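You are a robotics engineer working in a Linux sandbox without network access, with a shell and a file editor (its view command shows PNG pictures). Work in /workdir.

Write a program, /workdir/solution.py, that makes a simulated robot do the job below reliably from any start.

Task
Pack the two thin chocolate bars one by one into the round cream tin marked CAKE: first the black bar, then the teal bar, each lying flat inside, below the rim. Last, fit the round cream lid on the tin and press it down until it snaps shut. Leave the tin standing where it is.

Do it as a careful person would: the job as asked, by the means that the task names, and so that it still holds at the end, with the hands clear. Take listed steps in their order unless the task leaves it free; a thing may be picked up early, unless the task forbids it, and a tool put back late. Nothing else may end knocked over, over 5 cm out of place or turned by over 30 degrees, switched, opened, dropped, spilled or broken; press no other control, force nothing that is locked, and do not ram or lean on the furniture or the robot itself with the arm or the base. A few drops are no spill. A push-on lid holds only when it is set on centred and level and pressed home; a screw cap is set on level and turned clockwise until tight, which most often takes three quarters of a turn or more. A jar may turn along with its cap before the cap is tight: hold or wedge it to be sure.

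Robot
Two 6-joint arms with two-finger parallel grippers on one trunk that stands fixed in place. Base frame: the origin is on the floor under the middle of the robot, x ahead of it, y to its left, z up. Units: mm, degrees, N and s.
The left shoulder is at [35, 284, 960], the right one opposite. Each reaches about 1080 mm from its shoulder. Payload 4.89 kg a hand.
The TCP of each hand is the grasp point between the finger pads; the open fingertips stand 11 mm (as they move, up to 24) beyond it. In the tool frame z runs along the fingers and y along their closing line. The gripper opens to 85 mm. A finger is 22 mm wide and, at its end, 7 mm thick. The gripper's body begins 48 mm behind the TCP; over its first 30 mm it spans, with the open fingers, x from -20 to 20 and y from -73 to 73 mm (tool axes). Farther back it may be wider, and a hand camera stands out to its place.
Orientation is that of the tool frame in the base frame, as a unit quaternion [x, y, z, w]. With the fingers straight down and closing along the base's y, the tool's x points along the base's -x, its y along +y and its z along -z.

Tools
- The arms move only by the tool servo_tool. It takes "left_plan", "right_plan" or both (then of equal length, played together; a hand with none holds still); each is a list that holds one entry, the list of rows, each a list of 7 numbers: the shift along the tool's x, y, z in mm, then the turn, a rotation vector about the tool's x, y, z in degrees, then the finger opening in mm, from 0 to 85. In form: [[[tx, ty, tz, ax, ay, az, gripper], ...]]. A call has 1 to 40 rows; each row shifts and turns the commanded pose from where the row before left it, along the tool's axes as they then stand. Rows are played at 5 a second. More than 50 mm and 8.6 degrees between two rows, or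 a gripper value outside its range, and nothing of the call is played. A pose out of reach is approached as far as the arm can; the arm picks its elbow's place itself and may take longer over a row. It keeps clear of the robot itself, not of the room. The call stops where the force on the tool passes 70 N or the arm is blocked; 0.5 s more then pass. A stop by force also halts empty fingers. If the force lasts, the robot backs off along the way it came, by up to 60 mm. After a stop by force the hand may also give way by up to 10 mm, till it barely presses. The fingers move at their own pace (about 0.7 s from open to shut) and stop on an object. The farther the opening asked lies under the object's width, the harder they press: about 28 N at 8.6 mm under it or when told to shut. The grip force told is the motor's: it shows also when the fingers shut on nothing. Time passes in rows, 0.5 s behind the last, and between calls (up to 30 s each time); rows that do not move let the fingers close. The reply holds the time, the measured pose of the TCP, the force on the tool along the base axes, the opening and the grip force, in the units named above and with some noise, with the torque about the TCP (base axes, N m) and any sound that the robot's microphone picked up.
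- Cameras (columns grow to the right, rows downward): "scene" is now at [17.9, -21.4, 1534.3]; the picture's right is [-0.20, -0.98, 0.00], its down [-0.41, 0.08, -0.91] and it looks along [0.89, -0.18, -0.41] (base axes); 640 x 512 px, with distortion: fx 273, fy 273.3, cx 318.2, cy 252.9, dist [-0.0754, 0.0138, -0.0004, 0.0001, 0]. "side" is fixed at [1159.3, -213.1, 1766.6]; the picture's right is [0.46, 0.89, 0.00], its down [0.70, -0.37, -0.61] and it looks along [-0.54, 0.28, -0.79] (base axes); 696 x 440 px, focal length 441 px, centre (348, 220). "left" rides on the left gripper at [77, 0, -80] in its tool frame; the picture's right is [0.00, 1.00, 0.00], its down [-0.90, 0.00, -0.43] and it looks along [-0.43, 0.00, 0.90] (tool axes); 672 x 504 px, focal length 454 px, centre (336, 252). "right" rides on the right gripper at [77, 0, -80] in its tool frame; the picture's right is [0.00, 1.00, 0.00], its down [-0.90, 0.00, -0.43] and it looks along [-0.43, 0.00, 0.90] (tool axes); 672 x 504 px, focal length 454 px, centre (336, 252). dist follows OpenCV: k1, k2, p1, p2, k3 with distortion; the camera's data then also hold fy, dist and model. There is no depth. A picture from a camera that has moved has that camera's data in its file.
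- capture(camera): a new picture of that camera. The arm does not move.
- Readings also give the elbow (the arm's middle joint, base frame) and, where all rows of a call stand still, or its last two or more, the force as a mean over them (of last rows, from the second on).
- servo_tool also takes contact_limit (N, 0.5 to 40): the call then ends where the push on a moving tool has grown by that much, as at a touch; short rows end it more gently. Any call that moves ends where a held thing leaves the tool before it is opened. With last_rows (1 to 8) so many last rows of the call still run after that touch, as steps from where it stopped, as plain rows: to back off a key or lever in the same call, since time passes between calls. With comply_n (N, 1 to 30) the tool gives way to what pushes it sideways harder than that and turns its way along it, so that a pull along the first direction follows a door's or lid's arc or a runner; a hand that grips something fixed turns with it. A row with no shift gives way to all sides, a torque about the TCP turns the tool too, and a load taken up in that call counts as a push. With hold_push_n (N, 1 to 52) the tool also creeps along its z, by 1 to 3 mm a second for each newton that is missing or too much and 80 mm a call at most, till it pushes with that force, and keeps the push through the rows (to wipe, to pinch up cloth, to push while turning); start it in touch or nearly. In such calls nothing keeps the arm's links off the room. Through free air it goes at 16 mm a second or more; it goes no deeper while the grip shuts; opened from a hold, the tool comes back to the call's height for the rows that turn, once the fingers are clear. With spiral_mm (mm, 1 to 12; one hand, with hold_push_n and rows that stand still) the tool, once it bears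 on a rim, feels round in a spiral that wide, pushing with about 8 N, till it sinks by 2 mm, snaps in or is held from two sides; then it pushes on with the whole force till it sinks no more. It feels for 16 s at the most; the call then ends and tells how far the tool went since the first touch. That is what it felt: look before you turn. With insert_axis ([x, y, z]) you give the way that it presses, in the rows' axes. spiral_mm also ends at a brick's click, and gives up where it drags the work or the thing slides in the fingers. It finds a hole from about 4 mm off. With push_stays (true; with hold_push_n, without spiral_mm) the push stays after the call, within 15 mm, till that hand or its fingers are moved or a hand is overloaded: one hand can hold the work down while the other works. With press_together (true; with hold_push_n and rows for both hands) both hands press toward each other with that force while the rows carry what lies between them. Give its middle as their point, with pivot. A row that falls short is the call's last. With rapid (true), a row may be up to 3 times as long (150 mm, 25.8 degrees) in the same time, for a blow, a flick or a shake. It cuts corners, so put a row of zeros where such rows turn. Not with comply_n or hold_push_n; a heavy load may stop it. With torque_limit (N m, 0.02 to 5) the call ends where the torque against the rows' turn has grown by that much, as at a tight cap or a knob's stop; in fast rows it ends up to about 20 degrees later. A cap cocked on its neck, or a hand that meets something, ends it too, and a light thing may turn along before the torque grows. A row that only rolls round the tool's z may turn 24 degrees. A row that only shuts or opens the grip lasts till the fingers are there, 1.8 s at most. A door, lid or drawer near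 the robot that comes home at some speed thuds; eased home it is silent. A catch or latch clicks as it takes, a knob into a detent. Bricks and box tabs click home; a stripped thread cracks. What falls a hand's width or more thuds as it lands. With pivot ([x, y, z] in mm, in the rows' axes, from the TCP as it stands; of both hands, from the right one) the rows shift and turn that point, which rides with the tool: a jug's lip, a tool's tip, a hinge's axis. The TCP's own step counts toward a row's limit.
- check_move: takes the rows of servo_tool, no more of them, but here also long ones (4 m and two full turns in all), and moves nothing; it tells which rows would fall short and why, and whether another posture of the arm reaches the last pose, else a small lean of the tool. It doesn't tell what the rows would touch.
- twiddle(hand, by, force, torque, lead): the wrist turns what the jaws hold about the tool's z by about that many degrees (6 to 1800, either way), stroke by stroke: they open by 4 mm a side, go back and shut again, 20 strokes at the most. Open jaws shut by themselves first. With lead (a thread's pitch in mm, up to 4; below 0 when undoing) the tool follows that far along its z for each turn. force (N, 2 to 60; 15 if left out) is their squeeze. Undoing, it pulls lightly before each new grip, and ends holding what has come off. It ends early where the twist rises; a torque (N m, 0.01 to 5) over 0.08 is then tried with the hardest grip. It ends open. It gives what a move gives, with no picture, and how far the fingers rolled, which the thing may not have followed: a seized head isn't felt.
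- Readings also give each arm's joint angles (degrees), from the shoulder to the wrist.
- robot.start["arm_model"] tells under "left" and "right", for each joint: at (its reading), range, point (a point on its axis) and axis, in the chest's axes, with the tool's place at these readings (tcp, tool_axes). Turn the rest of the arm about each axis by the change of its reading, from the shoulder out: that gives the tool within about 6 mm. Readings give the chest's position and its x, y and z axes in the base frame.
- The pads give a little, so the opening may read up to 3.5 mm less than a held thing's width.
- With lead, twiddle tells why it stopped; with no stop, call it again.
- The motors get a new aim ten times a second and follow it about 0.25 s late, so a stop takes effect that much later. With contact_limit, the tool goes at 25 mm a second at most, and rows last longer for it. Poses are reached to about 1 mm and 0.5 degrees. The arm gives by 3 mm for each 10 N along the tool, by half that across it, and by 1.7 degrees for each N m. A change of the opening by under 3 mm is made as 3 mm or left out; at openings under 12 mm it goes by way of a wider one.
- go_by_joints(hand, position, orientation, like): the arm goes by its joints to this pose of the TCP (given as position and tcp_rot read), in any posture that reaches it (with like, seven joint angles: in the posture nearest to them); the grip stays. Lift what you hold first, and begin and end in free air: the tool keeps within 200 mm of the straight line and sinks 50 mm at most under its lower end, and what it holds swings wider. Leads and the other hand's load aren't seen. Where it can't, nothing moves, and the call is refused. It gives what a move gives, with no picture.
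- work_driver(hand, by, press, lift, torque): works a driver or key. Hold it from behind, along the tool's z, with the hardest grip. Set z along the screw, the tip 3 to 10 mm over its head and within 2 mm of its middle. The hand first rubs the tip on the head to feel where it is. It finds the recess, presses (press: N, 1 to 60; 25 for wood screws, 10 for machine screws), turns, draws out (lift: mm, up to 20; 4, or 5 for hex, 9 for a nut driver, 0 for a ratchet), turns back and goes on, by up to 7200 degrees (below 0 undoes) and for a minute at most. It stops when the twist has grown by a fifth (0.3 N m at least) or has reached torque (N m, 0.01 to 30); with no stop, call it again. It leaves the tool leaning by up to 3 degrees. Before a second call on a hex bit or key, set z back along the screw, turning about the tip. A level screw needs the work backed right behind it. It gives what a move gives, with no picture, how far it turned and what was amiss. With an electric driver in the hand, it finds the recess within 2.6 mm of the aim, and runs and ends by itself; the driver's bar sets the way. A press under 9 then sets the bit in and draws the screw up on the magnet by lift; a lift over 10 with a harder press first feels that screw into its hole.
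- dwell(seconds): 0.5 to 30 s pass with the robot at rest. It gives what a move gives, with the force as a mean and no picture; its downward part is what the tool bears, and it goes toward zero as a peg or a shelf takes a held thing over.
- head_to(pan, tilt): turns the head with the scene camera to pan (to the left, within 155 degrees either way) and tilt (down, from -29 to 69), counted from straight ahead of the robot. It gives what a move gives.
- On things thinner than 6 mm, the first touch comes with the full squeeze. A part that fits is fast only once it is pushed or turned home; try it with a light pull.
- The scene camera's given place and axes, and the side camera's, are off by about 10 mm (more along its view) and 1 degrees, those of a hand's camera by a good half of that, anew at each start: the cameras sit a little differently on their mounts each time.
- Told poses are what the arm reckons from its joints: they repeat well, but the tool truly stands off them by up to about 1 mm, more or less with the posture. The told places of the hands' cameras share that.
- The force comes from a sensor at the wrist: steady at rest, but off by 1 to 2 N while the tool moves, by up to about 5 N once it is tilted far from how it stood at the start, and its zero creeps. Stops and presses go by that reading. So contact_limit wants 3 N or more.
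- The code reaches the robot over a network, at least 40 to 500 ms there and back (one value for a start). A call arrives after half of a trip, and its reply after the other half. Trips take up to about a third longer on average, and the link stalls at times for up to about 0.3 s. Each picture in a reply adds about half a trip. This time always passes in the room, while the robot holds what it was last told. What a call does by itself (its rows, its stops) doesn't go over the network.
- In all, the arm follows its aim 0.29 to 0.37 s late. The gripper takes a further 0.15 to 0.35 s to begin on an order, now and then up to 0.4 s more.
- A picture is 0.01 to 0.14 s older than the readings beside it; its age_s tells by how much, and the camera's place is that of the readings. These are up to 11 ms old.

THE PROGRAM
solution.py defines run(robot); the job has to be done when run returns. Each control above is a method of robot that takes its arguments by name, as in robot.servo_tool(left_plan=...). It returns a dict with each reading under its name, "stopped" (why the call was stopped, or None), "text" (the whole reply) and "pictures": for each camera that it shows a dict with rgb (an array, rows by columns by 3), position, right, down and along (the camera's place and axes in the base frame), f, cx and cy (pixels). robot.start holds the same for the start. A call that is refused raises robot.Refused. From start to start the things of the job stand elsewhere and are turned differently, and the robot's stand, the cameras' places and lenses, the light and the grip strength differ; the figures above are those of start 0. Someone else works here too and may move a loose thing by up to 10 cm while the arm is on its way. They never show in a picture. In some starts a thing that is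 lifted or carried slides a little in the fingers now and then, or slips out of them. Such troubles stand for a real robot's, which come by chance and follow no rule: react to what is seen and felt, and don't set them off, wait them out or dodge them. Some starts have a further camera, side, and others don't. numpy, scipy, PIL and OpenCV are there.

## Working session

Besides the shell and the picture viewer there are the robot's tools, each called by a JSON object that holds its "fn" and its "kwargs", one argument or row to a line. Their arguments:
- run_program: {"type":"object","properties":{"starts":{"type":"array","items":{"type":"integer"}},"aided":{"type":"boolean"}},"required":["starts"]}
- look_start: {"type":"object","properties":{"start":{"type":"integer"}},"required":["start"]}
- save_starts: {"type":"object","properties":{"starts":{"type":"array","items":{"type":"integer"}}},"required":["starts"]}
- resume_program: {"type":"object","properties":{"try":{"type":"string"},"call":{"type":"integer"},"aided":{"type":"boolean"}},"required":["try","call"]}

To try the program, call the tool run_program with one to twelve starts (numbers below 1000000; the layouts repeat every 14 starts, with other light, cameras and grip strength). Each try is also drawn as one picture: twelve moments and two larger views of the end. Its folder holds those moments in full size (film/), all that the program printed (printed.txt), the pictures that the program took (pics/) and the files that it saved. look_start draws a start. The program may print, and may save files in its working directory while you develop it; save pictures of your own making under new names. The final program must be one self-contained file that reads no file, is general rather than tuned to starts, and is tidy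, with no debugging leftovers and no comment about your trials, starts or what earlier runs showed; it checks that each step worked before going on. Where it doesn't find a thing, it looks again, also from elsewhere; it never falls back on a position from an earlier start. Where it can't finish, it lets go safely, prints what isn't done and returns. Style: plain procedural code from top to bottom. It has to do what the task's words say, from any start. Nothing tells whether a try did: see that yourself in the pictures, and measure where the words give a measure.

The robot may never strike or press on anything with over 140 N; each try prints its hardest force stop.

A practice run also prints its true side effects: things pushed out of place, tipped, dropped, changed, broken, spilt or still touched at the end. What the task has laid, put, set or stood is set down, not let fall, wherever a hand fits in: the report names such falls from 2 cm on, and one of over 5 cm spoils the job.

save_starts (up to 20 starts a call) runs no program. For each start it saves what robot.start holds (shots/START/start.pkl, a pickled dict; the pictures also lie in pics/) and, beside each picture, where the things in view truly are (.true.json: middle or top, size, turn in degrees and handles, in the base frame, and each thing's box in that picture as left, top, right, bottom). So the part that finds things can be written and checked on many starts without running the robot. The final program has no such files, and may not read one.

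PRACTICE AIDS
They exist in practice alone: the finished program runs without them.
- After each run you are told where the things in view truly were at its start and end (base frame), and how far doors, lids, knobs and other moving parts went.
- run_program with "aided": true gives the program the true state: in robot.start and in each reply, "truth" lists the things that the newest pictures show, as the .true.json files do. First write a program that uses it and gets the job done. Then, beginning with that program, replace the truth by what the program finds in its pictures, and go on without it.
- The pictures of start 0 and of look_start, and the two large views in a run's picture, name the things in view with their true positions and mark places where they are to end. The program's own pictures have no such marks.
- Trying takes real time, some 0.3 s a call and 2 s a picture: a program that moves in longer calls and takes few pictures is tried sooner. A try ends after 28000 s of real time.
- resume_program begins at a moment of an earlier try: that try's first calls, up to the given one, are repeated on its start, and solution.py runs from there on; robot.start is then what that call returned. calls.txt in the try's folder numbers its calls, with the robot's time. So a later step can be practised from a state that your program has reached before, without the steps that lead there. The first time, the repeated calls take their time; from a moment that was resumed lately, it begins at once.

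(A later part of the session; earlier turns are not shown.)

View /tmp/a.png

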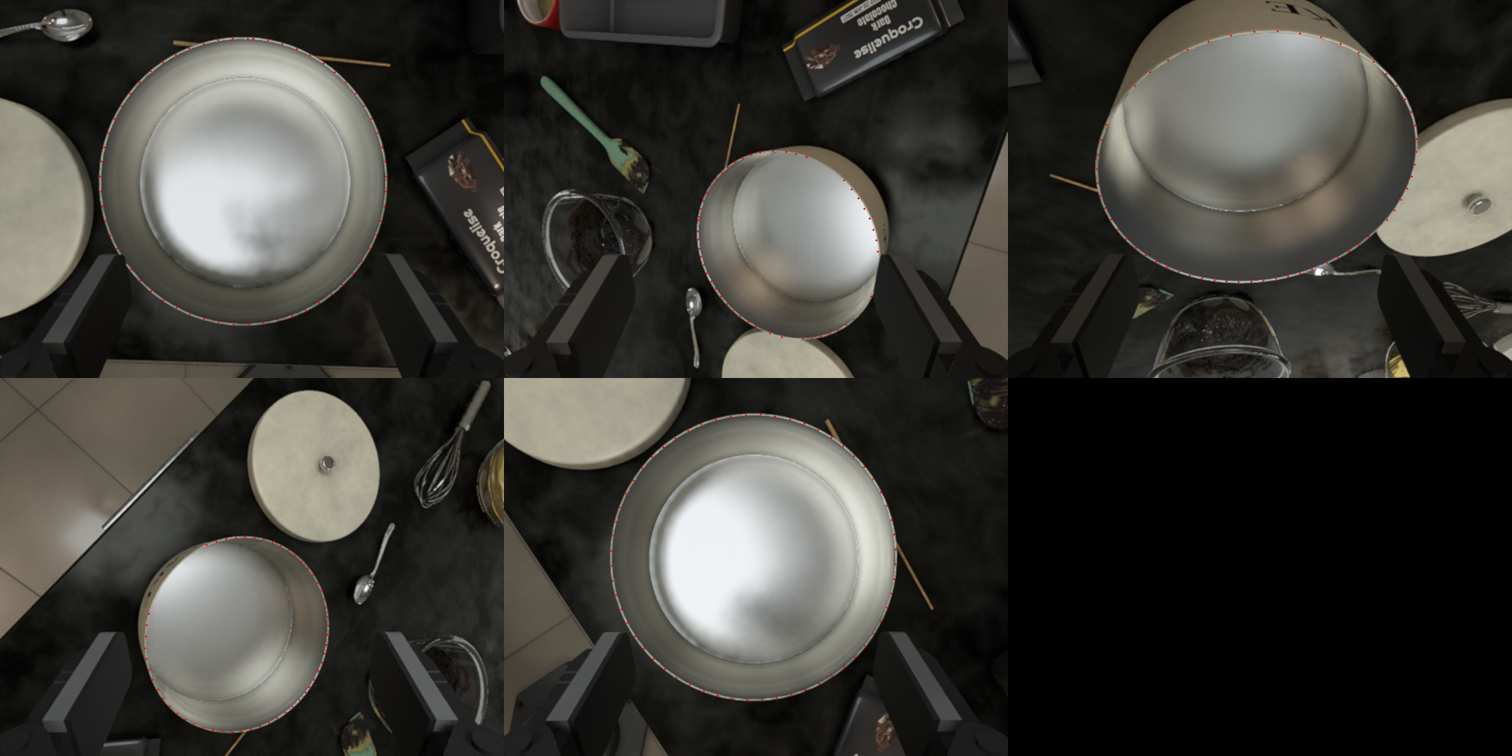

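```bash
cd /workdir && cat mk.sh && cat src/1_head.py src/2_vision.py
```

```text
#!/bin/bash
# mk.sh final | dev [fault file]
cd /workdir; cat src/1_head.py src/2_vision.py src/3_arms.py src/4_bars.py src/5_lid.py > dev/v1.py
if [ "$1" = final ]; then cp dev/v1.py solution.py; else cat dev/v1.py dev/tail.py $2 > solution.py; fi
python -m py_compile solution.py && wc -l dev/v1.py
"""Packs the black and then the teal chocolate bar into the CAKE tin and snaps the lid on.

Lengths are in mm and angles in degrees. A pose is a pair (position, axes) in the base frame.
A bar's pose lies in the middle of its upper face, x along the bar and z out of that face; the
lid's pose lies in the middle of its top; the tin is known by the middle of its rim.
Everything is found with the hand cameras, which are first calibrated on the tin's rim.
The dict `job`, made in run(), holds the robot, its latest reading and all that has been seen.
"""
import itertools
import re

import cv2
import numpy as np
from scipy.optimize import least_squares
from scipy.spatial.transform import Rotation

UP = np.array([0.0, 0.0, 1.0])

# The robot.
ARM_BASE = {"right": np.array([60.0, -420.0, 960.0]), "left": np.array([60.0, 420.0, 960.0])}
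SIDE = {"right": 1, "left": -1}
OTHER = {"right": "left", "left": "right"}
CAMERA_IN_TOOL = np.array([77.0, 0.0, -80.0])
CAMERA_LEAN = 25.5
ARM_LENGTH, WRIST_ASIDE, WRIST_LINK, WRIST_TO_TCP = 809, 134, 100, 242
PLANNED_STRETCH = ARM_LENGTH - 12
WRIST_ROLL = 173.5
OPEN = 85
FINGER_HALF_WIDTH = 11

# The things. The usual worktop height only serves to begin the search; then it is measured.
USUAL_WORKTOP = 880
TIN_RADIUS, TIN_HEIGHT, TIN_FLOOR = 97.5, 84.5, 4
BAR_LENGTH, BAR_WIDTH, BAR_THICKNESS = 165, 76, 13
LID_RADIUS, LID_SKIRT, LID_SHOULDER, LID_DOME, LID_OVER_RIM = 100.2, 15, 3.5, 3.5, 3
KNOB_WIDTH, KNOB_HEIGHT = 22, 13
OTHER_BAR = {"black": "teal", "teal": "black"}

# The wrapper's print in the bar's frame: the gold stripe and the blocks of white text.
STRIPE_Y = -31.4
LABEL = (-25.6, 14.9, -25, -18)
TEXT_BLOCKS = [(-52, 15, 13, 23), (-26, -9, -2.5, 6), (-37, 1, -13.5, -5), (-56, -39, -25, -18), LABEL]


class GiveUp(Exception):
    """The job cannot be finished."""


# ---------------------------------------------------------------- geometry

def sine(degrees):
    return np.sin(np.radians(degrees))


def cosine(degrees):
    return np.cos(np.radians(degrees))


def towards(azimuth):
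    return np.stack([cosine(azimuth), sine(azimuth), 0 * azimuth], axis=-1)


def heading(vector):
    return np.degrees(np.arctan2(vector[1], vector[0]))


def turn(axis, degrees):
    return Rotation.from_rotvec(np.asarray(axis) * np.radians(degrees)).as_matrix()


def rotation_between(axes, other):
    return np.degrees(Rotation.from_matrix(axes.T @ other).as_rotvec())


def tilt_of(axes):
    return np.degrees(np.arccos(np.clip(axes[2, 2], -1, 1)))


def levelled(axes):
    """These axes, turned the shortest way so that their z points up."""
    return turn(towards(heading(axes[:, 2]) + 90), -tilt_of(axes)) @ axes


def apart(a, b):
    """Horizontal distance."""
    return np.linalg.norm((a - b)[..., :2], axis=-1)


def shifted(pose, by):
    return pose[0] + by, pose[1]


def at_height(pose, z):
    return shifted(pose, (z - pose[0][2]) * UP)


def near(pose, other, distance, angle):
    return (np.linalg.norm(pose[0] - other[0]) < distance
            and np.linalg.norm(rotation_between(pose[1], other[1])) < angle)


def compose(pose, local):
    return pose[0] + pose[1] @ local[0], pose[1] @ local[1]


def inverse(pose):
    return -pose[1].T @ pose[0], pose[1].T


def place_points(pose, points):
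    return pose[0] + points @ pose[1].T


def tool_axes(azimuth, tilt):
    """Fingers down, the camera on the side of the azimuth, the fingertips swung that way by tilt."""
    return turn(UP, azimuth) @ turn([0, 1, 0], -tilt) @ np.diag([1.0, -1.0, -1.0])


# ---------------------------------------------------------------- pictures

def camera_of(picture, mount):
    """The camera of a picture, corrected by the shift and turn of its mount."""
    axes = np.column_stack([picture[key] for key in ("right", "down", "along")])
    return {"position": picture["position"] + axes @ mount[:3], "axes": axes @ turn(mount[3:6], 1),
            "f": picture["f"], "centre": np.array([picture["cx"], picture["cy"]]) - 0.5,
            "rgb": picture["rgb"], "picture": picture}


def project(cam, points):
    q = (points - cam["position"]) @ cam["axes"]
    return cam["centre"] + cam["f"] * q[..., :2] / np.maximum(q[..., 2:], 1.0)


def on_plane(cam, pixels, point, normal=UP):
    """Where the rays through these pixels meet a plane."""
    q = (pixels - cam["centre"]) / cam["f"]
    rays = np.concatenate([q, np.ones_like(q[..., :1])], axis=-1) @ cam["axes"].T
    return cam["position"] + rays * (((point - cam["position"]) @ normal) / (rays @ normal))[..., None]


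def sample(image, pixels):
    """The image's values at a grid of pixels; NaN outside the picture."""
    at = np.clip(pixels, -1e4, 1e4).astype(np.float32)
    return cv2.remap(image, at[..., 0], at[..., 1], cv2.INTER_CUBIC,
                     borderMode=cv2.BORDER_CONSTANT, borderValue=(np.nan,) * 3)


def brightness(cam, blur=0.6):
    return cv2.GaussianBlur(cam["rgb"].astype(np.float32).mean(axis=2), (0, 0), blur)


def yellowness(cam):
    rgb = cv2.GaussianBlur(cam["rgb"].astype(np.float32), (0, 0), 0.7)
    return rgb[..., 0] - rgb[..., 2]


def level_grid(cam, z, pitch):
    """A grid of points on the level z that covers what the camera sees of it."""
    rows, columns = cam["rgb"].shape[:2]
    corners = on_plane(cam, np.array([[0, 0], [columns, 0], [0, rows], [columns, rows]]), z * UP)
    low = np.clip(corners.min(axis=0), cam["position"] - 600, cam["position"] - 50)
    high = np.clip(corners.max(axis=0), cam["position"] + 50, cam["position"] + 600)
    x, y = np.meshgrid(np.arange(low[0], high[0], pitch), np.arange(low[1], high[1], pitch))
    return np.dstack([x, y, np.full_like(x, z)])


def correlate(image, kernel):
    return cv2.filter2D(image.astype(np.float32), -1, kernel.astype(np.float32), borderType=cv2.BORDER_CONSTANT)


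def best_cells(score, count, spacing):
    """The highest cells of a score map that keep this far apart. Wipes them from the map."""
    cells = []
    for _ in range(count):
        cells.append(np.unravel_index(score.argmax(), score.shape))
        cv2.circle(score, (int(cells[-1][1]), int(cells[-1][0])), spacing, 0, -1)
    return cells


def peaks(response, offsets):
    """For each row of the response: the offset at which it peaks, and the peak's height."""
    response = np.nan_to_num(response)
    k = response[:, 1:-1].argmax(axis=1) + 1
    a, b, c = (response[np.arange(len(k)), k + i] for i in (-1, 0, 1))
    shift = np.clip(0.5 * (a - c) / np.minimum(a - 2 * b + c, -1e-6), -1, 1)
    return offsets[k] + shift * (offsets[1] - offsets[0]), b


def ridge(middle, one_side, other_side):
    """How much a thin line stands out from both its sides."""
    return middle - (one_side + other_side) / 2 - np.abs(one_side - other_side) / 4


# ---------------------------------------------------------------- seeing the tin

def circle_guesses(cam, z, radius):
    """Centres on the level z round which many edges run at this radius."""
    pitch = 1.5
    grid = level_grid(cam, z, pitch)
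    gy, gx = np.nan_to_num(np.gradient(sample(np.sqrt(brightness(cam, 0.7)), project(cam, grid))))
    edges = (gx + 1j * gy) ** 2 / (gx ** 2 + gy ** 2 + 0.3 ** 2)
    steps = np.arange(-int(radius / pitch) - 6, int(radius / pitch) + 7) * pitch
    plane = steps[None, :] + 1j * steps[:, None]
    ring = np.exp(-((np.abs(plane) - radius) / 2.5) ** 2 + 2j * np.angle(plane))
    score = correlate(edges.real, ring.real) + correlate(edges.imag, ring.imag)
    return [grid[cell] for cell in best_cells(score, 2, 8)]


def fit_rim(cam, centre, radius, free_radius):
    """Fits a level circle to the thin bright line of the rim, beginning at a guess."""
    image, spokes = brightness(cam), towards(np.arange(0, 360, 2.0))
    model = np.column_stack([spokes[:, :2], np.full(len(spokes), float(free_radius))])
    chance = np.random.default_rng(0)
    for width in (8, 2.5, 1.5):
        offsets = np.arange(-width, width + 0.1, 0.2)
        at = project(cam, centre + spokes[:, None] * (radius + offsets)[:, None])
        across = at[:, -1] - at[:, 0]
        half_line = 1.3 + 0.6 * cam["f"] / np.linalg.norm(cam["position"] - centre)
        across *= half_line / (np.linalg.norm(across, axis=1, keepdims=True) + 1e-9)
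        found, strength = peaks(ridge(*(sample(image, at + s * across[:, None]) for s in (0, -1, 1))), offsets)
        good = strength > 6
        if good.sum() < 30:
            return None
        trios = chance.choice(np.flatnonzero(good), (300, 3))
        circles = (np.linalg.pinv(model[trios]) @ found[trios][..., None])[..., 0]
        agree = (np.abs(circles @ model.T - found) < max(0.6, 0.12 * width)) & good
        good = agree[agree.sum(axis=1).argmax()]
        pixels = project(cam, (centre + spokes * (radius + found)[:, None])[good])
        step = np.linalg.lstsq(model[good], found[good], rcond=None)[0]
        centre, radius = centre + [step[0], step[1], 0], radius + step[2]
    return {"centre": centre, "radius": radius, "share": good.mean(), "pixels": pixels}


def see_rim(cam, z, least_share, rough=False):
    """The rim on the level z. While the camera is only roughly known, it may look larger or smaller."""
    best = None
    for radius in TIN_RADIUS * np.array([0.93, 1.0, 1.07] if rough else [1.0]):
        for guess in circle_guesses(cam, z, radius):
            rim = fit_rim(cam, guess, radius, rough)
            if rim and rim["share"] > least_share and abs(rim["radius"] - TIN_RADIUS) < 11:
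                best, least_share = rim, rim["share"]
    return best


def rim_misses(rims, mount, tin):
    """For each picture: how far the seen points of the rim lie off the rim of a tin at this place."""
    return [apart(on_plane(camera_of(picture, mount), pixels, tin), tin) - TIN_RADIUS for picture, pixels in rims]


def mount_errors(x, rims, level):
    mount, tin = x[:6], x[6:]
    weighted = [miss * 10 / np.sqrt(len(miss)) for miss in rim_misses(rims, mount, tin)]
    off_level = [] if level is None else [100 * (tin[2] - level)]
    return np.concatenate(weighted + [mount[:3] / 6, mount[3:] / 0.6, off_level])


def fit_mount(pictures, mount, tin, level=None):
    """The camera's mount and the tin's place that best explain the rim in all pictures, and the misfit."""
    rims = []
    for picture in pictures:
        rim = see_rim(camera_of(picture, mount), tin[2], 0.45, rough=True)
        if rim and apart(rim["centre"], tin) < 30:
            rims.append((picture, rim["pixels"]))
    if len(rims) < 4:
        return mount, tin, np.inf
    x = least_squares(mount_errors, np.r_[mount, tin], args=(rims, level), loss="cauchy", f_scale=0.3, x_scale="jac").x
    return x[:6], x[6:], np.percentile(np.abs(np.concatenate(rim_misses(rims, x[:6], x[6:]))), 85)


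# ---------------------------------------------------------------- seeing the bars

def on_bar(cam, image, bar, x, y, z=0.0):
    """The image's values at a grid of points given in the bar's frame."""
    return sample(image, project(cam, place_points(bar, np.stack(np.broadcast_arrays(x, y, z), axis=-1))))


def colour_of(cam, bar):
    rgb = on_bar(cam, cam["rgb"].astype(np.float32), bar, np.arange(-60, 61, 4)[:, None], np.arange(-27, 34, 4))
    red, green, _ = rgb[np.isfinite(rgb).all(axis=2)].T
    return "teal" if np.sum(green - red > 8 + 0.1 * green) > 0.12 * len(green) else "black"


def bar_guesses(cam, z):
    """Poses on the level z at which a gold stripe runs beside white text as it does on the wrapper."""
    grid = level_grid(cam, z, 1.0)
    at, maps = project(cam, grid), []
    for image, size, full in ((yellowness(cam), 7, 60), (brightness(cam), 9, 50)):
        disc = cv2.getStructuringElement(cv2.MORPH_ELLIPSE, (size, size))
        thin = cv2.morphologyEx(np.nan_to_num(sample(image, at)), cv2.MORPH_TOPHAT, disc)
        maps.append(cv2.GaussianBlur(np.clip(thin / full, 0, 1), (0, 0), 1.5)[::2, ::2])
    x, y = np.meshgrid(np.arange(-80, 81, 2.0), np.arange(-80, 81, 2.0))
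    off = np.abs(y - STRIPE_Y)
    stripe = (np.abs(x) < 62) * (np.exp(-(off / 2) ** 2) - 0.5 * np.exp(-((off - 6) / 2) ** 2))
    text = sum((x >= a) & (x <= b) & (y >= c) & (y <= d) for a, b, c, d in TEXT_BLOCKS) > 0
    blank = (correlate(text, np.ones((3, 3))) < 0.5) & (np.abs(x + 19) < 43) & (np.abs(y - 3) < 30)
    kernels = [stripe / stripe.clip(0).sum(), text / text.sum() - blank / blank.sum()]
    best, yaws = np.zeros(maps[0].shape), np.zeros(maps[0].shape)
    for yaw in range(0, 360, 4):
        spin = cv2.getRotationMatrix2D((40, 40), -yaw, 1)
        a, b = (correlate(m, cv2.warpAffine(k, spin, (81, 81))).clip(0) for m, k in zip(maps, kernels))
        yaws[a * b > best] = yaw
        best = np.maximum(best, a * b)
    return [(grid[::2, ::2][cell], turn(UP, yaws[cell]))
            for cell in best_cells(best.copy(), 4, 25) if best[cell] > 0.04]


def fit_flat_bar(cam, bar):
    """Refines a guess by the line of the stripe and the ends of stripe and label; None if they are not there."""
    yellow, white, x = yellowness(cam), brightness(cam), np.arange(-56, 57, 2.0)
    ends = [(white, LABEL[0], -21.5, 0, 2.5, 1), (white, LABEL[1], -21.5, 0, 2.5, -1),
            (yellow, -BAR_LENGTH / 2, -28.6, -6.5, 0.8, 1), (yellow, BAR_LENGTH / 2, -28.6, -6.5, 0.8, -1)]
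    for width in (6, 2):
        offsets = np.arange(-width, width + 0.1, 0.2)
        lines = (on_bar(cam, yellow, bar, x[:, None], STRIPE_Y + offsets + s) for s in (0, -2.6, 2.6))
        found, strength = peaks(ridge(*lines), offsets)
        good = strength > 15
        if good.sum() < 15:
            return None
        shift, slope = least_squares(lambda p: (p[0] + p[1] * x - found)[good], [np.median(found[good]), 0],
                                     loss="cauchy", f_scale=0.3).x
        good &= np.abs(shift + slope * x - found) < 0.6
        bar = compose(bar, (np.array([STRIPE_Y * slope, shift, 0]), turn(UP, np.degrees(slope))))
        offsets, steps = np.arange(-width - 1, width + 1.1, 0.2), 0
        for image, end, y, z, half, sign in ends:
            across = y + np.linspace(-half, half, 5)[:, None]
            a, b = (on_bar(cam, image, bar, end + offsets + s, across, z).mean(axis=0) for s in (-0.7, 0.7))
            steps = steps + np.tanh(np.nan_to_num(sign * (b - a)) / 100)
        found, strength = peaks(steps[None], offsets)
        bar = shifted(bar, bar[1][:, 0] * found[0])
    return bar if good.mean() > 0.5 and strength[0] > 1.05 else None


def see_flat_bar(cam, colour, z):
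    for guess in bar_guesses(cam, z):
        bar = fit_flat_bar(cam, guess)
        if bar and colour_of(cam, bar) == colour:
            return bar
    return None


def features(cam):
    image = np.sqrt(255 * brightness(cam, 0.5)).astype(np.uint8)
    points, descriptors = cv2.SIFT_create(contrastThreshold=0.02).detectAndCompute(image, None)
    return np.array([point.pt for point in points]).reshape(-1, 2) - 0.25, descriptors


def learn_print(cam, bar):
    """The features of the wrapper's print, with their places in the bar's frame."""
    pixels, descriptors = features(cam)
    local = place_points(inverse(bar), on_plane(cam, pixels, bar[0]))
    keep = (np.abs(local[:, 0]) < 61) & (np.abs(local[:, 1]) < 28)
    return local[keep] * [1, 1, 0], descriptors[keep]


def see_print(cam, colour, learned):
    """The bar in any pose, recognised by its learned print."""
    pixels, descriptors = features(cam)
    if len(pixels) < 10:
        return None
    matches = cv2.BFMatcher().knnMatch(learned[1], descriptors, k=2)
    pairs = np.array([(m.queryIdx, m.trainIdx) for m, n in matches if m.distance < 0.8 * n.distance])
    if len(pairs) < 12:
        return None
    local, pixels = learned[0][pairs[:, 0]], pixels[pairs[:, 1]]
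    mapping, agree = cv2.findHomography(local[:, :2], pixels, cv2.RANSAC, 2.5)
    if mapping is None or agree.sum() < 12:
        return None
    local, pixels = local[agree.ravel() > 0], pixels[agree.ravel() > 0]
    lens = np.array([[cam["f"], 0, cam["centre"][0]], [0, cam["f"], cam["centre"][1]], [0, 0, 1]])
    solved, spin, shift = cv2.solvePnP(local, pixels, lens, None, flags=cv2.SOLVEPNP_IPPE)
    if not solved or not np.isfinite(spin).all():
        return None
    spin, shift = cv2.solvePnPRefineLM(local, pixels, lens, None, spin, shift)
    axes = Rotation.from_matrix(cam["axes"] @ cv2.Rodrigues(spin)[0]).as_matrix()
    bar = cam["position"] + cam["axes"] @ shift.ravel(), axes
    miss = np.sqrt(np.mean((project(cam, place_points(bar, local)) - pixels) ** 2))
    return bar if miss < 1.5 and local[:, :2].std(axis=0).min() > 3 and colour_of(cam, bar) == colour else None


# ---------------------------------------------------------------- seeing the lid

def knob_pixels(cam):
    """The middles of small round islands in large, bright, plain areas."""
    image = brightness(cam, 1.0)
    slope = np.hypot(*np.gradient(image))
    plain = cv2.erode(((image > 60) & (slope < 0.04 * image)).astype(np.uint8), np.ones((3, 3)))
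    contours, family = cv2.findContours(plain, cv2.RETR_CCOMP, cv2.CHAIN_APPROX_NONE)
    knobs = []
    for contour, (_, _, _, parent) in zip(contours, family[0] if contours else []):
        area, (middle, radius) = cv2.contourArea(contour), cv2.minEnclosingCircle(contour)
        small_and_round = 7 < radius < 70 and area > 1.6 * radius ** 2
        if small_and_round and parent >= 0 and cv2.contourArea(contours[parent]) > 12 * area:
            knobs.append(np.array(middle))
    return knobs[:4]


def lid_outline(cam, lid, spokes, offsets):
    """Points across the lid's outline: on its rounded shoulder, or at its skirt's foot where that shows."""
    out, eye = spokes @ lid[1].T, cam["position"] - lid[0]
    slant = np.arctan2(LID_RADIUS - out @ eye, lid[1][:, 2] @ eye)
    drop = np.where(slant < 0, LID_SKIRT, LID_SHOULDER * (1 - np.tan(slant / 2)))
    return lid[0] + out[:, None] * (LID_RADIUS + offsets)[:, None] - drop[:, None, None] * lid[1][:, 2], drop


def lid_guess(cam, knob, ground):
    """The height and tilt at which a lid round this knob fits the picture best."""
    image, spokes = np.log(brightness(cam, 1.5) + 10), towards(np.arange(0, 360, 8.0))
    tilts = [np.eye(3)] + [turn(towards(a), t) for t in (10, 20, 30, 40) for a in range(0, 360, 30)]
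    knobs = [on_plane(cam, knob, (ground + height) * UP) for height in range(15, 150, 7)]
    lids = [(point - KNOB_HEIGHT * axes[:, 2], axes) for point in knobs for axes in tilts]
    outlines = np.array([lid_outline(cam, lid, spokes, np.array([-3.0, 3.0]))[0] for lid in lids])
    inside, outside = (sample(image, project(cam, outlines[:, :, side])) for side in (0, 1))
    return lids[np.nan_to_num(inside - outside).clip(0, 0.6).sum(axis=1).argmax()]


def nudged(lid, x, level):
    return lid[0] + x[:3], turn([x[3], x[4], 0], 0 if level else 1) @ lid[1]


def lid_errors(x, lid, level, cam, pixels, drop, knob):
    """How far the seen points of the outline, and the knob, lie off a lid that is nudged by x."""
    centre, axes = nudged(lid, x, level)
    normal = axes[:, 2]
    centres, top = centre - drop[:, None] * normal, centre + KNOB_HEIGHT * normal
    off_edge = np.linalg.norm(on_plane(cam, pixels, centres, normal) - centres, axis=1) - LID_RADIUS
    off_knob = [] if knob is None else on_plane(cam, knob, top, normal) - top
    return np.r_[off_edge, np.repeat(off_knob, 60) / 10, x / 20]


def fit_lid(cam, lid, least_share, knob=None, level=False):
    """Fits the lid's pose to its outline, beginning at a guess; None if too little of the outline is there."""
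    image, spokes = brightness(cam), towards(np.arange(0, 360, 1.0))
    for width in (12, 6, 3, 1.5):
        offsets = np.arange(-width, width + 0.1, 0.2)
        inside = sample(image, project(cam, lid_outline(cam, lid, spokes, offsets - 0.7)[0]))
        outside = sample(image, project(cam, lid_outline(cam, lid, spokes, offsets + 0.7)[0]))
        found, strength = peaks(inside - outside, offsets)
        good = strength > 20
        if good.mean() < least_share:
            return None
        middle, drop = lid_outline(cam, lid, spokes[good], np.zeros(1))
        pixels = project(cam, middle[:, 0] + found[good, None] * (spokes[good] @ lid[1].T))
        result = least_squares(lid_errors, np.zeros(5), args=(lid, level, cam, pixels, drop, knob),
                               loss="cauchy", f_scale=0.15 * width)
        lid, support = nudged(lid, result.x, level), np.sum(np.abs(result.fun[:good.sum()]) < 0.7)
    return lid if support >= least_share * len(spokes) else None


def see_lid(cam, ground):
    """The lid's pose. As the lid is round, its axes are taken as tilted but not turned."""
    for knob in knob_pixels(cam):
        lid = fit_lid(cam, lid_guess(cam, knob, ground), 0.4, knob)
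        if lid and tilt_of(lid[1]) < 4 and lid[0][2] < ground + 30:
            lid = fit_lid(cam, (lid[0], levelled(lid[1])), 0.4, level=True)
        if lid:
            return lid[0], lid[1] @ levelled(lid[1]).T
    return None
```

```bash
cd /workdir && cat src/3_arms.py src/4_bars.py
```

```text
# ---------------------------------------------------------------- moving the arms

def posture(hand, pose):
    """The shoulder's swing, the stretch from shoulder to wrist and the wrist's roll at a tool pose."""
    mirror = np.array([1, SIDE[hand], 1])
    x, z = pose[1][:, 0] * mirror, pose[1][:, 2] * mirror
    wrist = (pose[0] - ARM_BASE[hand]) * mirror - WRIST_TO_TCP * z
    swing = heading(wrist) - np.degrees(np.arcsin(min(1, WRIST_ASIDE / np.hypot(*wrist[:2]))))
    across = towards(swing + 90)
    link = np.cross(z, across)
    link /= np.linalg.norm(link)
    roll = np.degrees(np.arctan2(np.cross(x, link) @ z, -link @ x))
    return swing, np.linalg.norm(wrist - WRIST_LINK * link - WRIST_ASIDE * across), roll


def reachable(hand, *poses):
    postures = [posture(hand, pose) for pose in poses]
    return all(stretch <= PLANNED_STRETCH and abs(roll) <= WRIST_ROLL for _, stretch, roll in postures)


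def outward(hand, position):
    """The azimuth from the arm's base to a position."""
    return heading(position - ARM_BASE[hand])


def drawn_into_reach(hand, pose):
    while posture(hand, pose)[1] > ARM_LENGTH and apart(pose[0], ARM_BASE[hand]) > 300:
        pose = shifted(pose, -2 * towards(outward(hand, pose[0])))
    return pose


def path(hand, start, goal, step):
    """Poses from start to goal, within reach and turning the way round that the wrist allows."""
    (swing0, _, roll0), (swing1, _, roll1) = posture(hand, start), posture(hand, goal)
    yaw = heading(goal[1][:, 1]) - heading(start[1][:, 1])
    yaw += 360 * round((SIDE[hand] * (swing1 - swing0 - roll1 + roll0) - yaw) / 360)
    way, rest = goal[0] - start[0], rotation_between(start[1], turn(UP, -yaw) @ goal[1])
    count = int(max(np.linalg.norm(way) / step, (abs(yaw) + np.linalg.norm(rest)) / 8)) + 1
    while True:
        poses = [start]
        for k in np.arange(1, count + 1) / count:
            poses.append(drawn_into_reach(hand, (start[0] + way * k, turn(UP, yaw * k) @ start[1] @ turn(rest, k))))
        if np.linalg.norm(np.diff([pose[0] for pose in poses], axis=0), axis=1).max() < 49:
            return poses
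        count += 1


def listen(job, reply):
    """Keeps track of the lid's sounds: it snaps as it shuts and pops as it comes off."""
    sounds = re.findall("snap|pop", " ".join(re.findall("heard:.*", reply["text"])))
    if sounds:
        job["snapped"] = sounds[-1] == "snap"


def tool_pose(job, hand):
    reading = job["reading"]
    return np.array(reading[hand + "_position"], float), Rotation.from_quat(reading[hand + "_tcp_rot"]).as_matrix()


def held_pose(job, hand, hold):
    """The pose of a held thing. The hold is the tool's pose in that thing's frame."""
    return compose(tool_pose(job, hand), inverse(hold))


def hold_on(job, hand, thing):
    return compose(inverse(thing), tool_pose(job, hand))


def play(job, hand, steps, **options):
    """Plays steps (shift and turn in the tool's axes); tells whether they were cut short."""
    rows = [[float(value) for value in (*step, job["opening"][hand])] for step in steps]
    job["parked"].discard(hand)
    for first in range(0, len(rows), 40):
        options[hand + "_plan"] = [rows[first:first + 40]]
        job["reading"] = job["robot"].servo_tool(**options)
        listen(job, job["reading"])
        if job["reading"]["stopped"]:
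            return True
    return False


def move(job, hand, goal, step=45, **options):
    """Moves the tool straight to the goal; tells whether it was stopped on the way."""
    poses = path(hand, tool_pose(job, hand), goal, step)
    steps = [np.r_[a[1].T @ (b[0] - a[0]), rotation_between(a[1], b[1])] for a, b in zip(poses, poses[1:])]
    return play(job, hand, steps, **options)


def settle_at(job, hand, goal):
    """Moves to the goal and corrects what is left over."""
    for _ in range(3):
        if move(job, hand, goal) or near(tool_pose(job, hand), goal, 0.9, 0.6):
            return


def set_opening(job, hand, opening):
    job["opening"][hand] = opening
    play(job, hand, np.zeros((3, 6)))


def holding(job, hand):
    return job["reading"][hand + "_finger_gap"] > job["opening"][hand] + 8


def fingertip(opening):
    """How far the fingertips stand beyond the TCP."""
    return 24 - 13 * (opening / OPEN) ** 2.3


def worktop(job):
    return job["tin"][2] - TIN_HEIGHT


def free_height(job):
    """The height from which on the empty hand is clear of the things on the worktop."""
    return job["tin"][2] + 60


def carrying_level(job):
    """The height of a carried thing's upper face, which keeps it clear of the rim."""
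    return job["tin"][2] + 37


def rise(job, hand):
    pose = tool_pose(job, hand)
    if pose[0][2] < free_height(job) - 5:
        move(job, hand, at_height(pose, free_height(job)), step=30)


def travel(job, hand, goal):
    """Goes to the goal over the things on the worktop, and down to it with care; tells whether it was stopped."""
    rise(job, hand)
    stopped = move(job, hand, at_height(goal, max(goal[0][2], free_height(job))))
    if goal[0][2] < free_height(job) and not stopped:
        stopped = move(job, hand, goal, contact_limit=6)
    return stopped


def park(job, hand):
    if hand not in job["parked"]:
        travel(job, hand, (ARM_BASE[hand] + [390, 0, 260], tool_axes(180, 0)))
        job["parked"].add(hand)


def feel_down(job, hand, goal, normal, beyond):
    """Eases along -normal to the goal and up to `beyond` past it. Gives the height of the touch, or None."""
    touched = (move(job, hand, shifted(goal, 12 * normal), contact_limit=6)
               or move(job, hand, shifted(goal, -beyond * normal), step=2, contact_limit=4))
    return (tool_pose(job, hand)[0] - goal[0]) @ normal if touched else None


def take_hold(job, hand, grasp, normal, firm_ground, width):
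    """Goes down to the grasp and grips; tells whether the fingers have closed on a thing of this width.

    On firm ground, a light touch of the fingertips gives the exact height.
    """
    settle_at(job, hand, shifted(grasp, 35 * normal))
    touch = feel_down(job, hand, grasp, normal, 11 if firm_ground else 0)
    if touch is None or touch < 2:
        settle_at(job, hand, grasp if touch is None else shifted(grasp, min(touch + 4, 2) * normal))
        opening = job["opening"][hand]
        set_opening(job, hand, width - 16)
        if abs(job["reading"][hand + "_finger_gap"] - width) < 5:
            job["taken_at"][hand] = tool_pose(job, hand)
            return True
        set_opening(job, hand, opening)
    move(job, hand, shifted(grasp, 35 * normal))
    return False


def lift(job, hand, hold, radius):
    """Lifts a held thing of this radius till its lowest end is at the carrying level."""
    position, axes = held_pose(job, hand, hold)
    height = carrying_level(job) + radius * sine(tilt_of(axes)) - position[2]
    move(job, hand, shifted(tool_pose(job, hand), max(height, 10) * UP), step=25)


def let_go(job, hand):
    """Opens the hand and withdraws it."""
    set_opening(job, hand, min(OPEN, job["reading"][hand + "_finger_gap"] + 25))
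    rise(job, hand)
    if job["opening"][hand] < OPEN:
        set_opening(job, hand, OPEN)


def put_back(job, hand):
    """Sets down what the hand still holds where it was taken from, and lets go."""
    if holding(job, hand) and hand in job["taken_at"]:
        travel(job, hand, shifted(job["taken_at"][hand], 25 * UP))
        feel_down(job, hand, job["taken_at"][hand], UP, 8)
    let_go(job, hand)


# ---------------------------------------------------------------- looking for things

def look(job, hand):
    reply = job["robot"].capture(camera=hand)
    listen(job, reply)
    return camera_of(reply["pictures"][hand], job["mount"][hand])


def viewing_pose(target, axes, distance):
    along = axes @ turn([0, 1, 0], -CAMERA_LEAN) @ UP
    return target - distance * along - axes @ CAMERA_IN_TOOL, axes


def look_at(job, hand, target, swing, distance):
    """A picture of the target from above, leaning back as far as the arm's reach asks for."""
    azimuth = outward(hand, target)
    for lean in range(0, 46, 2):
        axes = turn(towards(azimuth - 90), lean) @ tool_axes(azimuth + SIDE[hand] * swing, CAMERA_LEAN)
        too_low = max(0, free_height(job) - viewing_pose(target, axes, distance)[0][2])
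        pose = viewing_pose(target, axes, distance + too_low / cosine(lean))
        if posture(hand, pose)[1] < PLANNED_STRETCH:
            break
    travel(job, hand, pose)
    return look(job, hand)


def wide_views(job, hand, first_y):
    """Views (target, swing, distance) of the worktop: strip after strip, and then again from the other side."""
    strips = np.array([y for y in range(-450, 451, 150) if SIDE[hand] * y <= 150])
    strips = strips[np.argsort(np.abs(strips - first_y))]
    return [(np.array([x, y, worktop(job)]), swing, 430) for x, swing in ((790, 170), (750, 20)) for y in strips]


def circle_tin(job, hand):
    """Finds the tin and takes pictures of its rim from all round, until they agree with each other."""
    park(job, OTHER[hand])
    round_views = [(325, 230, 0, 0), (250, 340, 40, -50), (170, 210, 0, 0), (90, 340, -40, 60), (20, 230, 0, 0)]
    for view in wide_views(job, hand, 0):
        rim = see_rim(look_at(job, hand, *view), job["tin"][2], 0.5, rough=True)
        if not rim:
            continue
        pictures = []
        for swing, distance, dx, dy in round_views:
            pictures.append(look_at(job, hand, rim["centre"] + [dx, dy, 0], swing, distance)["picture"])
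        mount, tin, _ = fit_mount(pictures, job["mount"][hand], rim["centre"])
        mount, tin, misfit = fit_mount(pictures, mount, tin)
        if misfit < 0.6:
            return pictures, mount, tin
    raise GiveUp("the tin was not found")


def calibrate(job):
    """Works out how both hand cameras really sit, and where the tin stands and how high."""
    rounds = {"left": circle_tin(job, "left"), "right": circle_tin(job, "right")}
    level = np.mean([tin[2] for _, _, tin in rounds.values()])
    for hand, (pictures, mount, tin) in rounds.items():
        job["mount"][hand], job["tin"], _ = fit_mount(pictures, mount, np.r_[tin[:2], level], level)


def see_tin(job, cam, least_share):
    rim = see_rim(cam, job["tin"][2], least_share)
    return rim["centre"] if rim and apart(rim["centre"], job["tin"]) < 130 else None


def note_tin(job, cam, least_share=0.4):
    """Updates the tin's place from a picture; tells whether the rim was seen."""
    tin = see_tin(job, cam, least_share)
    if tin is not None:
        job["tin"] = tin
    return tin is not None


def over_tin(job, position):
    return apart(position, job["tin"]) < TIN_RADIUS


def rest_level(job, colour, in_tin):
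    """The height of a bar's upper face where it lies flat."""
    beneath = TIN_FLOOR + BAR_THICKNESS * (colour == "teal") if in_tin else 0
    return worktop(job) + beneath + BAR_THICKNESS


def lies_flat(job, colour, bar):
    return tilt_of(bar[1]) < 4 and abs(bar[0][2] - rest_level(job, colour, over_tin(job, bar[0]))) < 6


def see_bar(job, cam, colour):
    """The bar's pose. Its print is learned from the first close picture and known from then on."""
    note_tin(job, cam)
    bar = see_print(cam, colour, job["prints"][colour]) if colour in job["prints"] else None
    if bar and lies_flat(job, colour, bar):
        level = rest_level(job, colour, over_tin(job, bar[0]))
        bar = on_plane(cam, project(cam, bar[0]), level * UP), levelled(bar[1])
        return fit_flat_bar(cam, bar) or bar
    if bar:
        return bar
    for in_tin in (False, True):
        bar = see_flat_bar(cam, colour, rest_level(job, colour, in_tin))
        if bar and over_tin(job, bar[0]) == in_tin:
            if colour not in job["prints"] and np.linalg.norm(cam["position"] - bar[0]) < 350:
                job["prints"][colour] = learn_print(cam, bar)
            return bar
    return None


def see(job, cam, name):
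    """The pose of the "black" bar, the "teal" bar or the "lid" in a picture, or None. Remembers it."""
    pose = see_lid(cam, worktop(job)) if name == "lid" else see_bar(job, cam, name)
    if pose:
        job["poses"][name] = pose
    return pose


def look_closely(job, hand, name):
    """Looks for a thing where it was last known to be, from one side after another."""
    place = job["poses"][name][0]
    for swing, distance in ((20, 230), (325, 330), (170, 330)):
        pose = see(job, look_at(job, hand, place, swing, distance), name)
        if pose and apart(pose[0], place) < 30:
            return pose
        if pose:
            return see(job, look_at(job, hand, pose[0], 20, 230), name) or pose
    return None


def find(job, name):
    """Finds a thing where it was last, or else anywhere on the worktop, with one hand's camera or the other's."""
    for hand in ("left", "right") if name == "lid" else ("right", "left"):
        park(job, OTHER[hand])
        pose = name in job["poses"] and look_closely(job, hand, name)
        if pose:
            return pose
        for view in wide_views(job, hand, job["tin"][1] - SIDE[hand] * 270):
            pose = see(job, look_at(job, hand, *view), name) and look_closely(job, hand, name)
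            if pose:
                return pose
    raise GiveUp("the lid was not found" if name == "lid" else f"the {name} bar was not found")


# ---------------------------------------------------------------- the bars

def gripper_points(opening):
    """Points on the outside of the fingers, the gripper's body and its camera, in the tool's frame."""
    x, y, z = FINGER_HALF_WIDTH, opening / 2, fingertip(opening)
    corners = np.array([(x, y, z), (x, y + 7, z), (x, y + 9, z - 21), (14, y + 24, z - 36), (20, y + 31, z - 48),
                        (20, max(y + 31, 60), -78), (40, 45, -100), (45, 45, -160)])
    edge = np.vstack([np.linspace(a, b, int(np.linalg.norm(b - a) / 4) + 2) for a, b in zip(corners, corners[1:])])
    sides = [edge * [along, side, 1] for along in np.linspace(-1, 1, 7) for side in (-1, 1)]
    camera = CAMERA_IN_TOOL + list(itertools.product(np.linspace(-18, 18, 7), np.linspace(-18, 18, 7), (-30, 0)))
    return np.vstack(sides + [camera])


def clearance(job, colour, points):
    """The least distance of the points from the tin's wall and from the other bar."""
    from_tin = np.hypot(apart(points, job["tin"]) - TIN_RADIUS, (points[:, 2] - job["tin"][2]).clip(0)) - 1.5
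    local = place_points(inverse(job["poses"][OTHER_BAR[colour]]), points) + BAR_THICKNESS / 2 * UP
    beyond_bar = np.abs(local) - np.array([BAR_LENGTH, BAR_WIDTH, BAR_THICKNESS]) / 2
    return min(from_tin.min(), np.linalg.norm(beyond_bar.clip(0), axis=1).min())


def fits_at(job, colour, tool, normal, shape, gap=2):
    """Whether a gripper of this shape can come down along the normal to the tool pose, keeping this gap."""
    points = place_points(tool, shape)
    swept = np.vstack([points + k * normal for k in range(0, 36, 7)])
    ground = worktop(job) + TIN_FLOOR * over_tin(job, points)
    return (points[:, 2] - ground).min() > 2 and clearance(job, colour, swept) > gap


def cheapest_first(options):
    """The options in the order of their cost, which is their first entry."""
    return [options[i] for i in np.argsort([option[0] for option in options], kind="stable")]


def laying_pose(job, hand, colour, hold, now, planning=False):
    """A tool pose at which a bar held like this lies in the middle of the tin, or None.

    It is best if the wrist turns little, the arm is not fully stretched and the bar comes end first.
    In planning, some reach and room are kept in reserve, since the real hold will differ a little.
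    """
    most_stretch, gap = (PLANNED_STRETCH, 4) if planning else (ARM_LENGTH, 1)
    level = rest_level(job, colour, True)
    yaw_now, roll_now = heading(compose(now, inverse(hold))[1][:, 0]), posture(hand, now)[2]
    options = []
    for yaw in yaw_now + np.arange(0, 360, 8):
        tool = compose(at_height((job["tin"], turn(UP, yaw)), level), hold)
        _, stretch, roll = posture(hand, shifted(tool, (carrying_level(job) - level) * UP))
        if stretch < most_stretch and abs(roll) < WRIST_ROLL - 3:
            crosswise = abs(towards(yaw + 90) @ (job["tin"] - now[0]))
            options.append((abs(roll - roll_now) + 4 * max(0, stretch - ARM_LENGTH + 28) + crosswise / 2, tool))
    for _, tool in cheapest_first(options)[:3]:
        if fits_at(job, colour, shifted(tool, 3 * UP), UP, gripper_points(OPEN), gap):
            return tool
    return None


def plan_grasp(job, colour, bar, failed=()):
    """A hand and a hold across the bar's width with which the bar can go into the tin, or None."""
    shape, normal, options = gripper_points(OPEN), bar[1][:, 2], []
    for hand, end, tilt, skew, along in itertools.product(("right", "left"), (0, 180), (22, 30, 12, 0, -12),
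                                                          (0, -6, 6), (0, -15, 15, -30, 30)):
        facing_tin = cosine(end + heading(bar[1][:, 0]) - heading(job["tin"] - bar[0]))
        far_side = SIDE[hand] * (bar[0] - job["tin"])[1] > 0
        cost = 60 * far_side + abs(tilt - 22) + 3 * abs(skew) + abs(along) - 5 * facing_tin
        options.append((cost, hand, end, tilt, skew, along))
    for _, hand, end, tilt, skew, along in cheapest_first(options):
        low_corner = fingertip(OPEN) * cosine(tilt) + FINGER_HALF_WIDTH * sine(abs(tilt))
        hold = np.array([along, 0, low_corner + 4 - BAR_THICKNESS]), tool_axes(end + skew, tilt)
        tool = compose(bar, hold)
        if tilt_of(tool[1]) < 120 or any(near(tool, other, 12, 15) for other in failed):
            continue
        if (reachable(hand, tool, shifted(tool, 35 * normal), at_height(tool, job["tin"][2] + 25))
                and fits_at(job, colour, tool, normal, shape)
                and laying_pose(job, hand, colour, (hold[0], tool_axes(end, tilt)), tool, planning=True)):
            return hand, hold
    return None


def plan_slide(job, colour, bar):
    """A short way to where the bar can be gripped: clear of the other things and of the worktop's edge."""
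    lengthwise = np.linspace(-BAR_LENGTH / 2, BAR_LENGTH / 2, 12)
    outline = place_points(bar, np.array([(x, y * BAR_WIDTH / 2, -BAR_THICKNESS / 2)
                                          for x in lengthwise for y in (-1, 0, 1)]))
    least_gap = min(clearance(job, colour, outline), 10) - 1
    least_x = min(job["found_at"][:, 0].min(), job["tin"][0], bar[0][0])
    options = []
    for length, azimuth in itertools.product((40, 80, 120), range(0, 360, 30)):
        way = length * towards(azimuth)
        options.append((length + apart(job["found_at"].mean(axis=0), bar[0] + way) / 2, way))
    for _, way in cheapest_first(options):
        flat = at_height((bar[0] + way, levelled(bar[1])), rest_level(job, colour, False))
        if (flat[0][0] >= least_x and apart(flat[0], job["tin"]) > 150
                and all(clearance(job, colour, outline + k * way) >= least_gap for k in (0.1, 0.4, 0.7, 1))
                and plan_grasp(job, colour, shifted(flat, -12 * way / np.linalg.norm(way)))):
            return way
    return None


def slide_bar(job, colour, bar):
    """Slides a bar that cannot be gripped where it lies, with the shut fingertips on its upper face."""
    way, opening = plan_slide(job, colour, bar), 12
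    if way is None:
        return
    for hand, tilt, swing in itertools.product(("right", "left"), (0, 15, 30), (20, 330, 60, 290, 110, 250, 180)):
        axes = tool_axes(outward(hand, bar[0]) + SIDE[hand] * swing, tilt)
        tool = bar[0] - fingertip(opening) * axes[:, 2] + FINGER_HALF_WIDTH * sine(tilt) * UP, axes
        if (reachable(hand, shifted(tool, 60 * UP), shifted(tool, way))
                and fits_at(job, colour, tool, UP, gripper_points(opening))):
            break
    else:
        return
    park(job, OTHER[hand])
    set_opening(job, hand, opening)
    stopped = travel(job, hand, shifted(tool, 40 * UP))
    touch = None if stopped else feel_down(job, hand, tool, UP, 8)
    if touch is not None and touch < 10:
        count = int(np.linalg.norm(way) / 5)
        play(job, hand, [np.zeros(6)] * 3 + [np.r_[axes.T @ way / count, 0, 0, 0]] * count, hold_push_n=4)
        job["poses"][colour] = shifted(bar, way)
    let_go(job, hand)


def check_bar_hold(job, hand, cam, colour, hold):
    """The hold on the bar as the picture shows it now, for the bar may have slid in the fingers."""
    bar = see_print(cam, colour, job["prints"][colour])
    seen = bar and hold_on(job, hand, bar)
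    return seen if seen and near(seen, hold, 20, 20) else hold


def lay_in_tin(job, hand, colour, hold):
    """Lifts the held bar, brings it over the tin and lowers it until it rests; tells whether that came about."""
    lift(job, hand, hold, BAR_LENGTH / 2)
    for _ in range(7):
        job["poses"][colour] = at_height(held_pose(job, hand, hold), rest_level(job, colour, False))
        if not holding(job, hand):
            return False
        now, cam = tool_pose(job, hand), look(job, hand)
        hold = check_bar_hold(job, hand, cam, colour, hold)
        tin_seen = note_tin(job, cam, 0.2)
        if over_tin(job, now[0]) and not tin_seen:
            move(job, hand, shifted(now, 100 * UP))
            tin_seen = note_tin(job, look(job, hand), 0.3)
        lying = laying_pose(job, hand, colour, hold, now)
        if not lying:
            return False
        above = shifted(lying, (carrying_level(job) - rest_level(job, colour, True)) * UP)
        if not (tin_seen and near(tool_pose(job, hand), above, 2, 1.5)):
            move(job, hand, above, step=40)
            continue
        touch = feel_down(job, hand, lying, UP, 10)
        if holding(job, hand) and touch is not None and touch < 16:
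            return True
        move(job, hand, above, step=25)
    return False


def is_packed(job, colour, bar):
    return over_tin(job, bar[0]) and lies_flat(job, colour, bar)


def pack_bar(job, colour):
    """Brings a bar to lie flat in the tin. One that has fallen in is taken up and set down again."""
    set_down, failed, seen = False, [], None
    for _ in range(16):
        bar, seen = seen or find(job, colour), None
        failed = [grasp for grasp in failed if apart(grasp[0], bar[0]) < 40]
        on_worktop = lies_flat(job, colour, bar) and not over_tin(job, bar[0])
        plan = plan_grasp(job, colour, bar, failed)
        if is_packed(job, colour, bar) and (set_down or len(failed) > 2 or not plan):
            return
        if not plan or (on_worktop and len(failed) > 1):
            slide_bar(job, colour, bar)
            failed = []
            continue

        # A last look from just above the bar tells whether it still lies as planned.
        hand, hold = plan
        park(job, OTHER[hand])
        if travel(job, hand, shifted(compose(bar, hold), 35 * bar[1][:, 2])):
            failed.append(compose(bar, hold))
            continue
        seen = see(job, look(job, hand), colour)
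        if not (seen and near(seen, bar, 6, 4)):
            continue

        bar, grasp, seen = seen, compose(seen, hold), None
        if not take_hold(job, hand, grasp, bar[1][:, 2], on_worktop, BAR_WIDTH):
            failed.append(grasp)
            continue
        set_down = lay_in_tin(job, hand, colour, hold_on(job, hand, bar))
        if holding(job, hand) and not set_down:
            put_back(job, hand)
            job["poses"][colour] = bar
            failed.append(grasp)
        else:
            let_go(job, hand)
    if not is_packed(job, colour, find(job, colour)):
        raise GiveUp(f"the {colour} bar does not lie flat in the tin")
```

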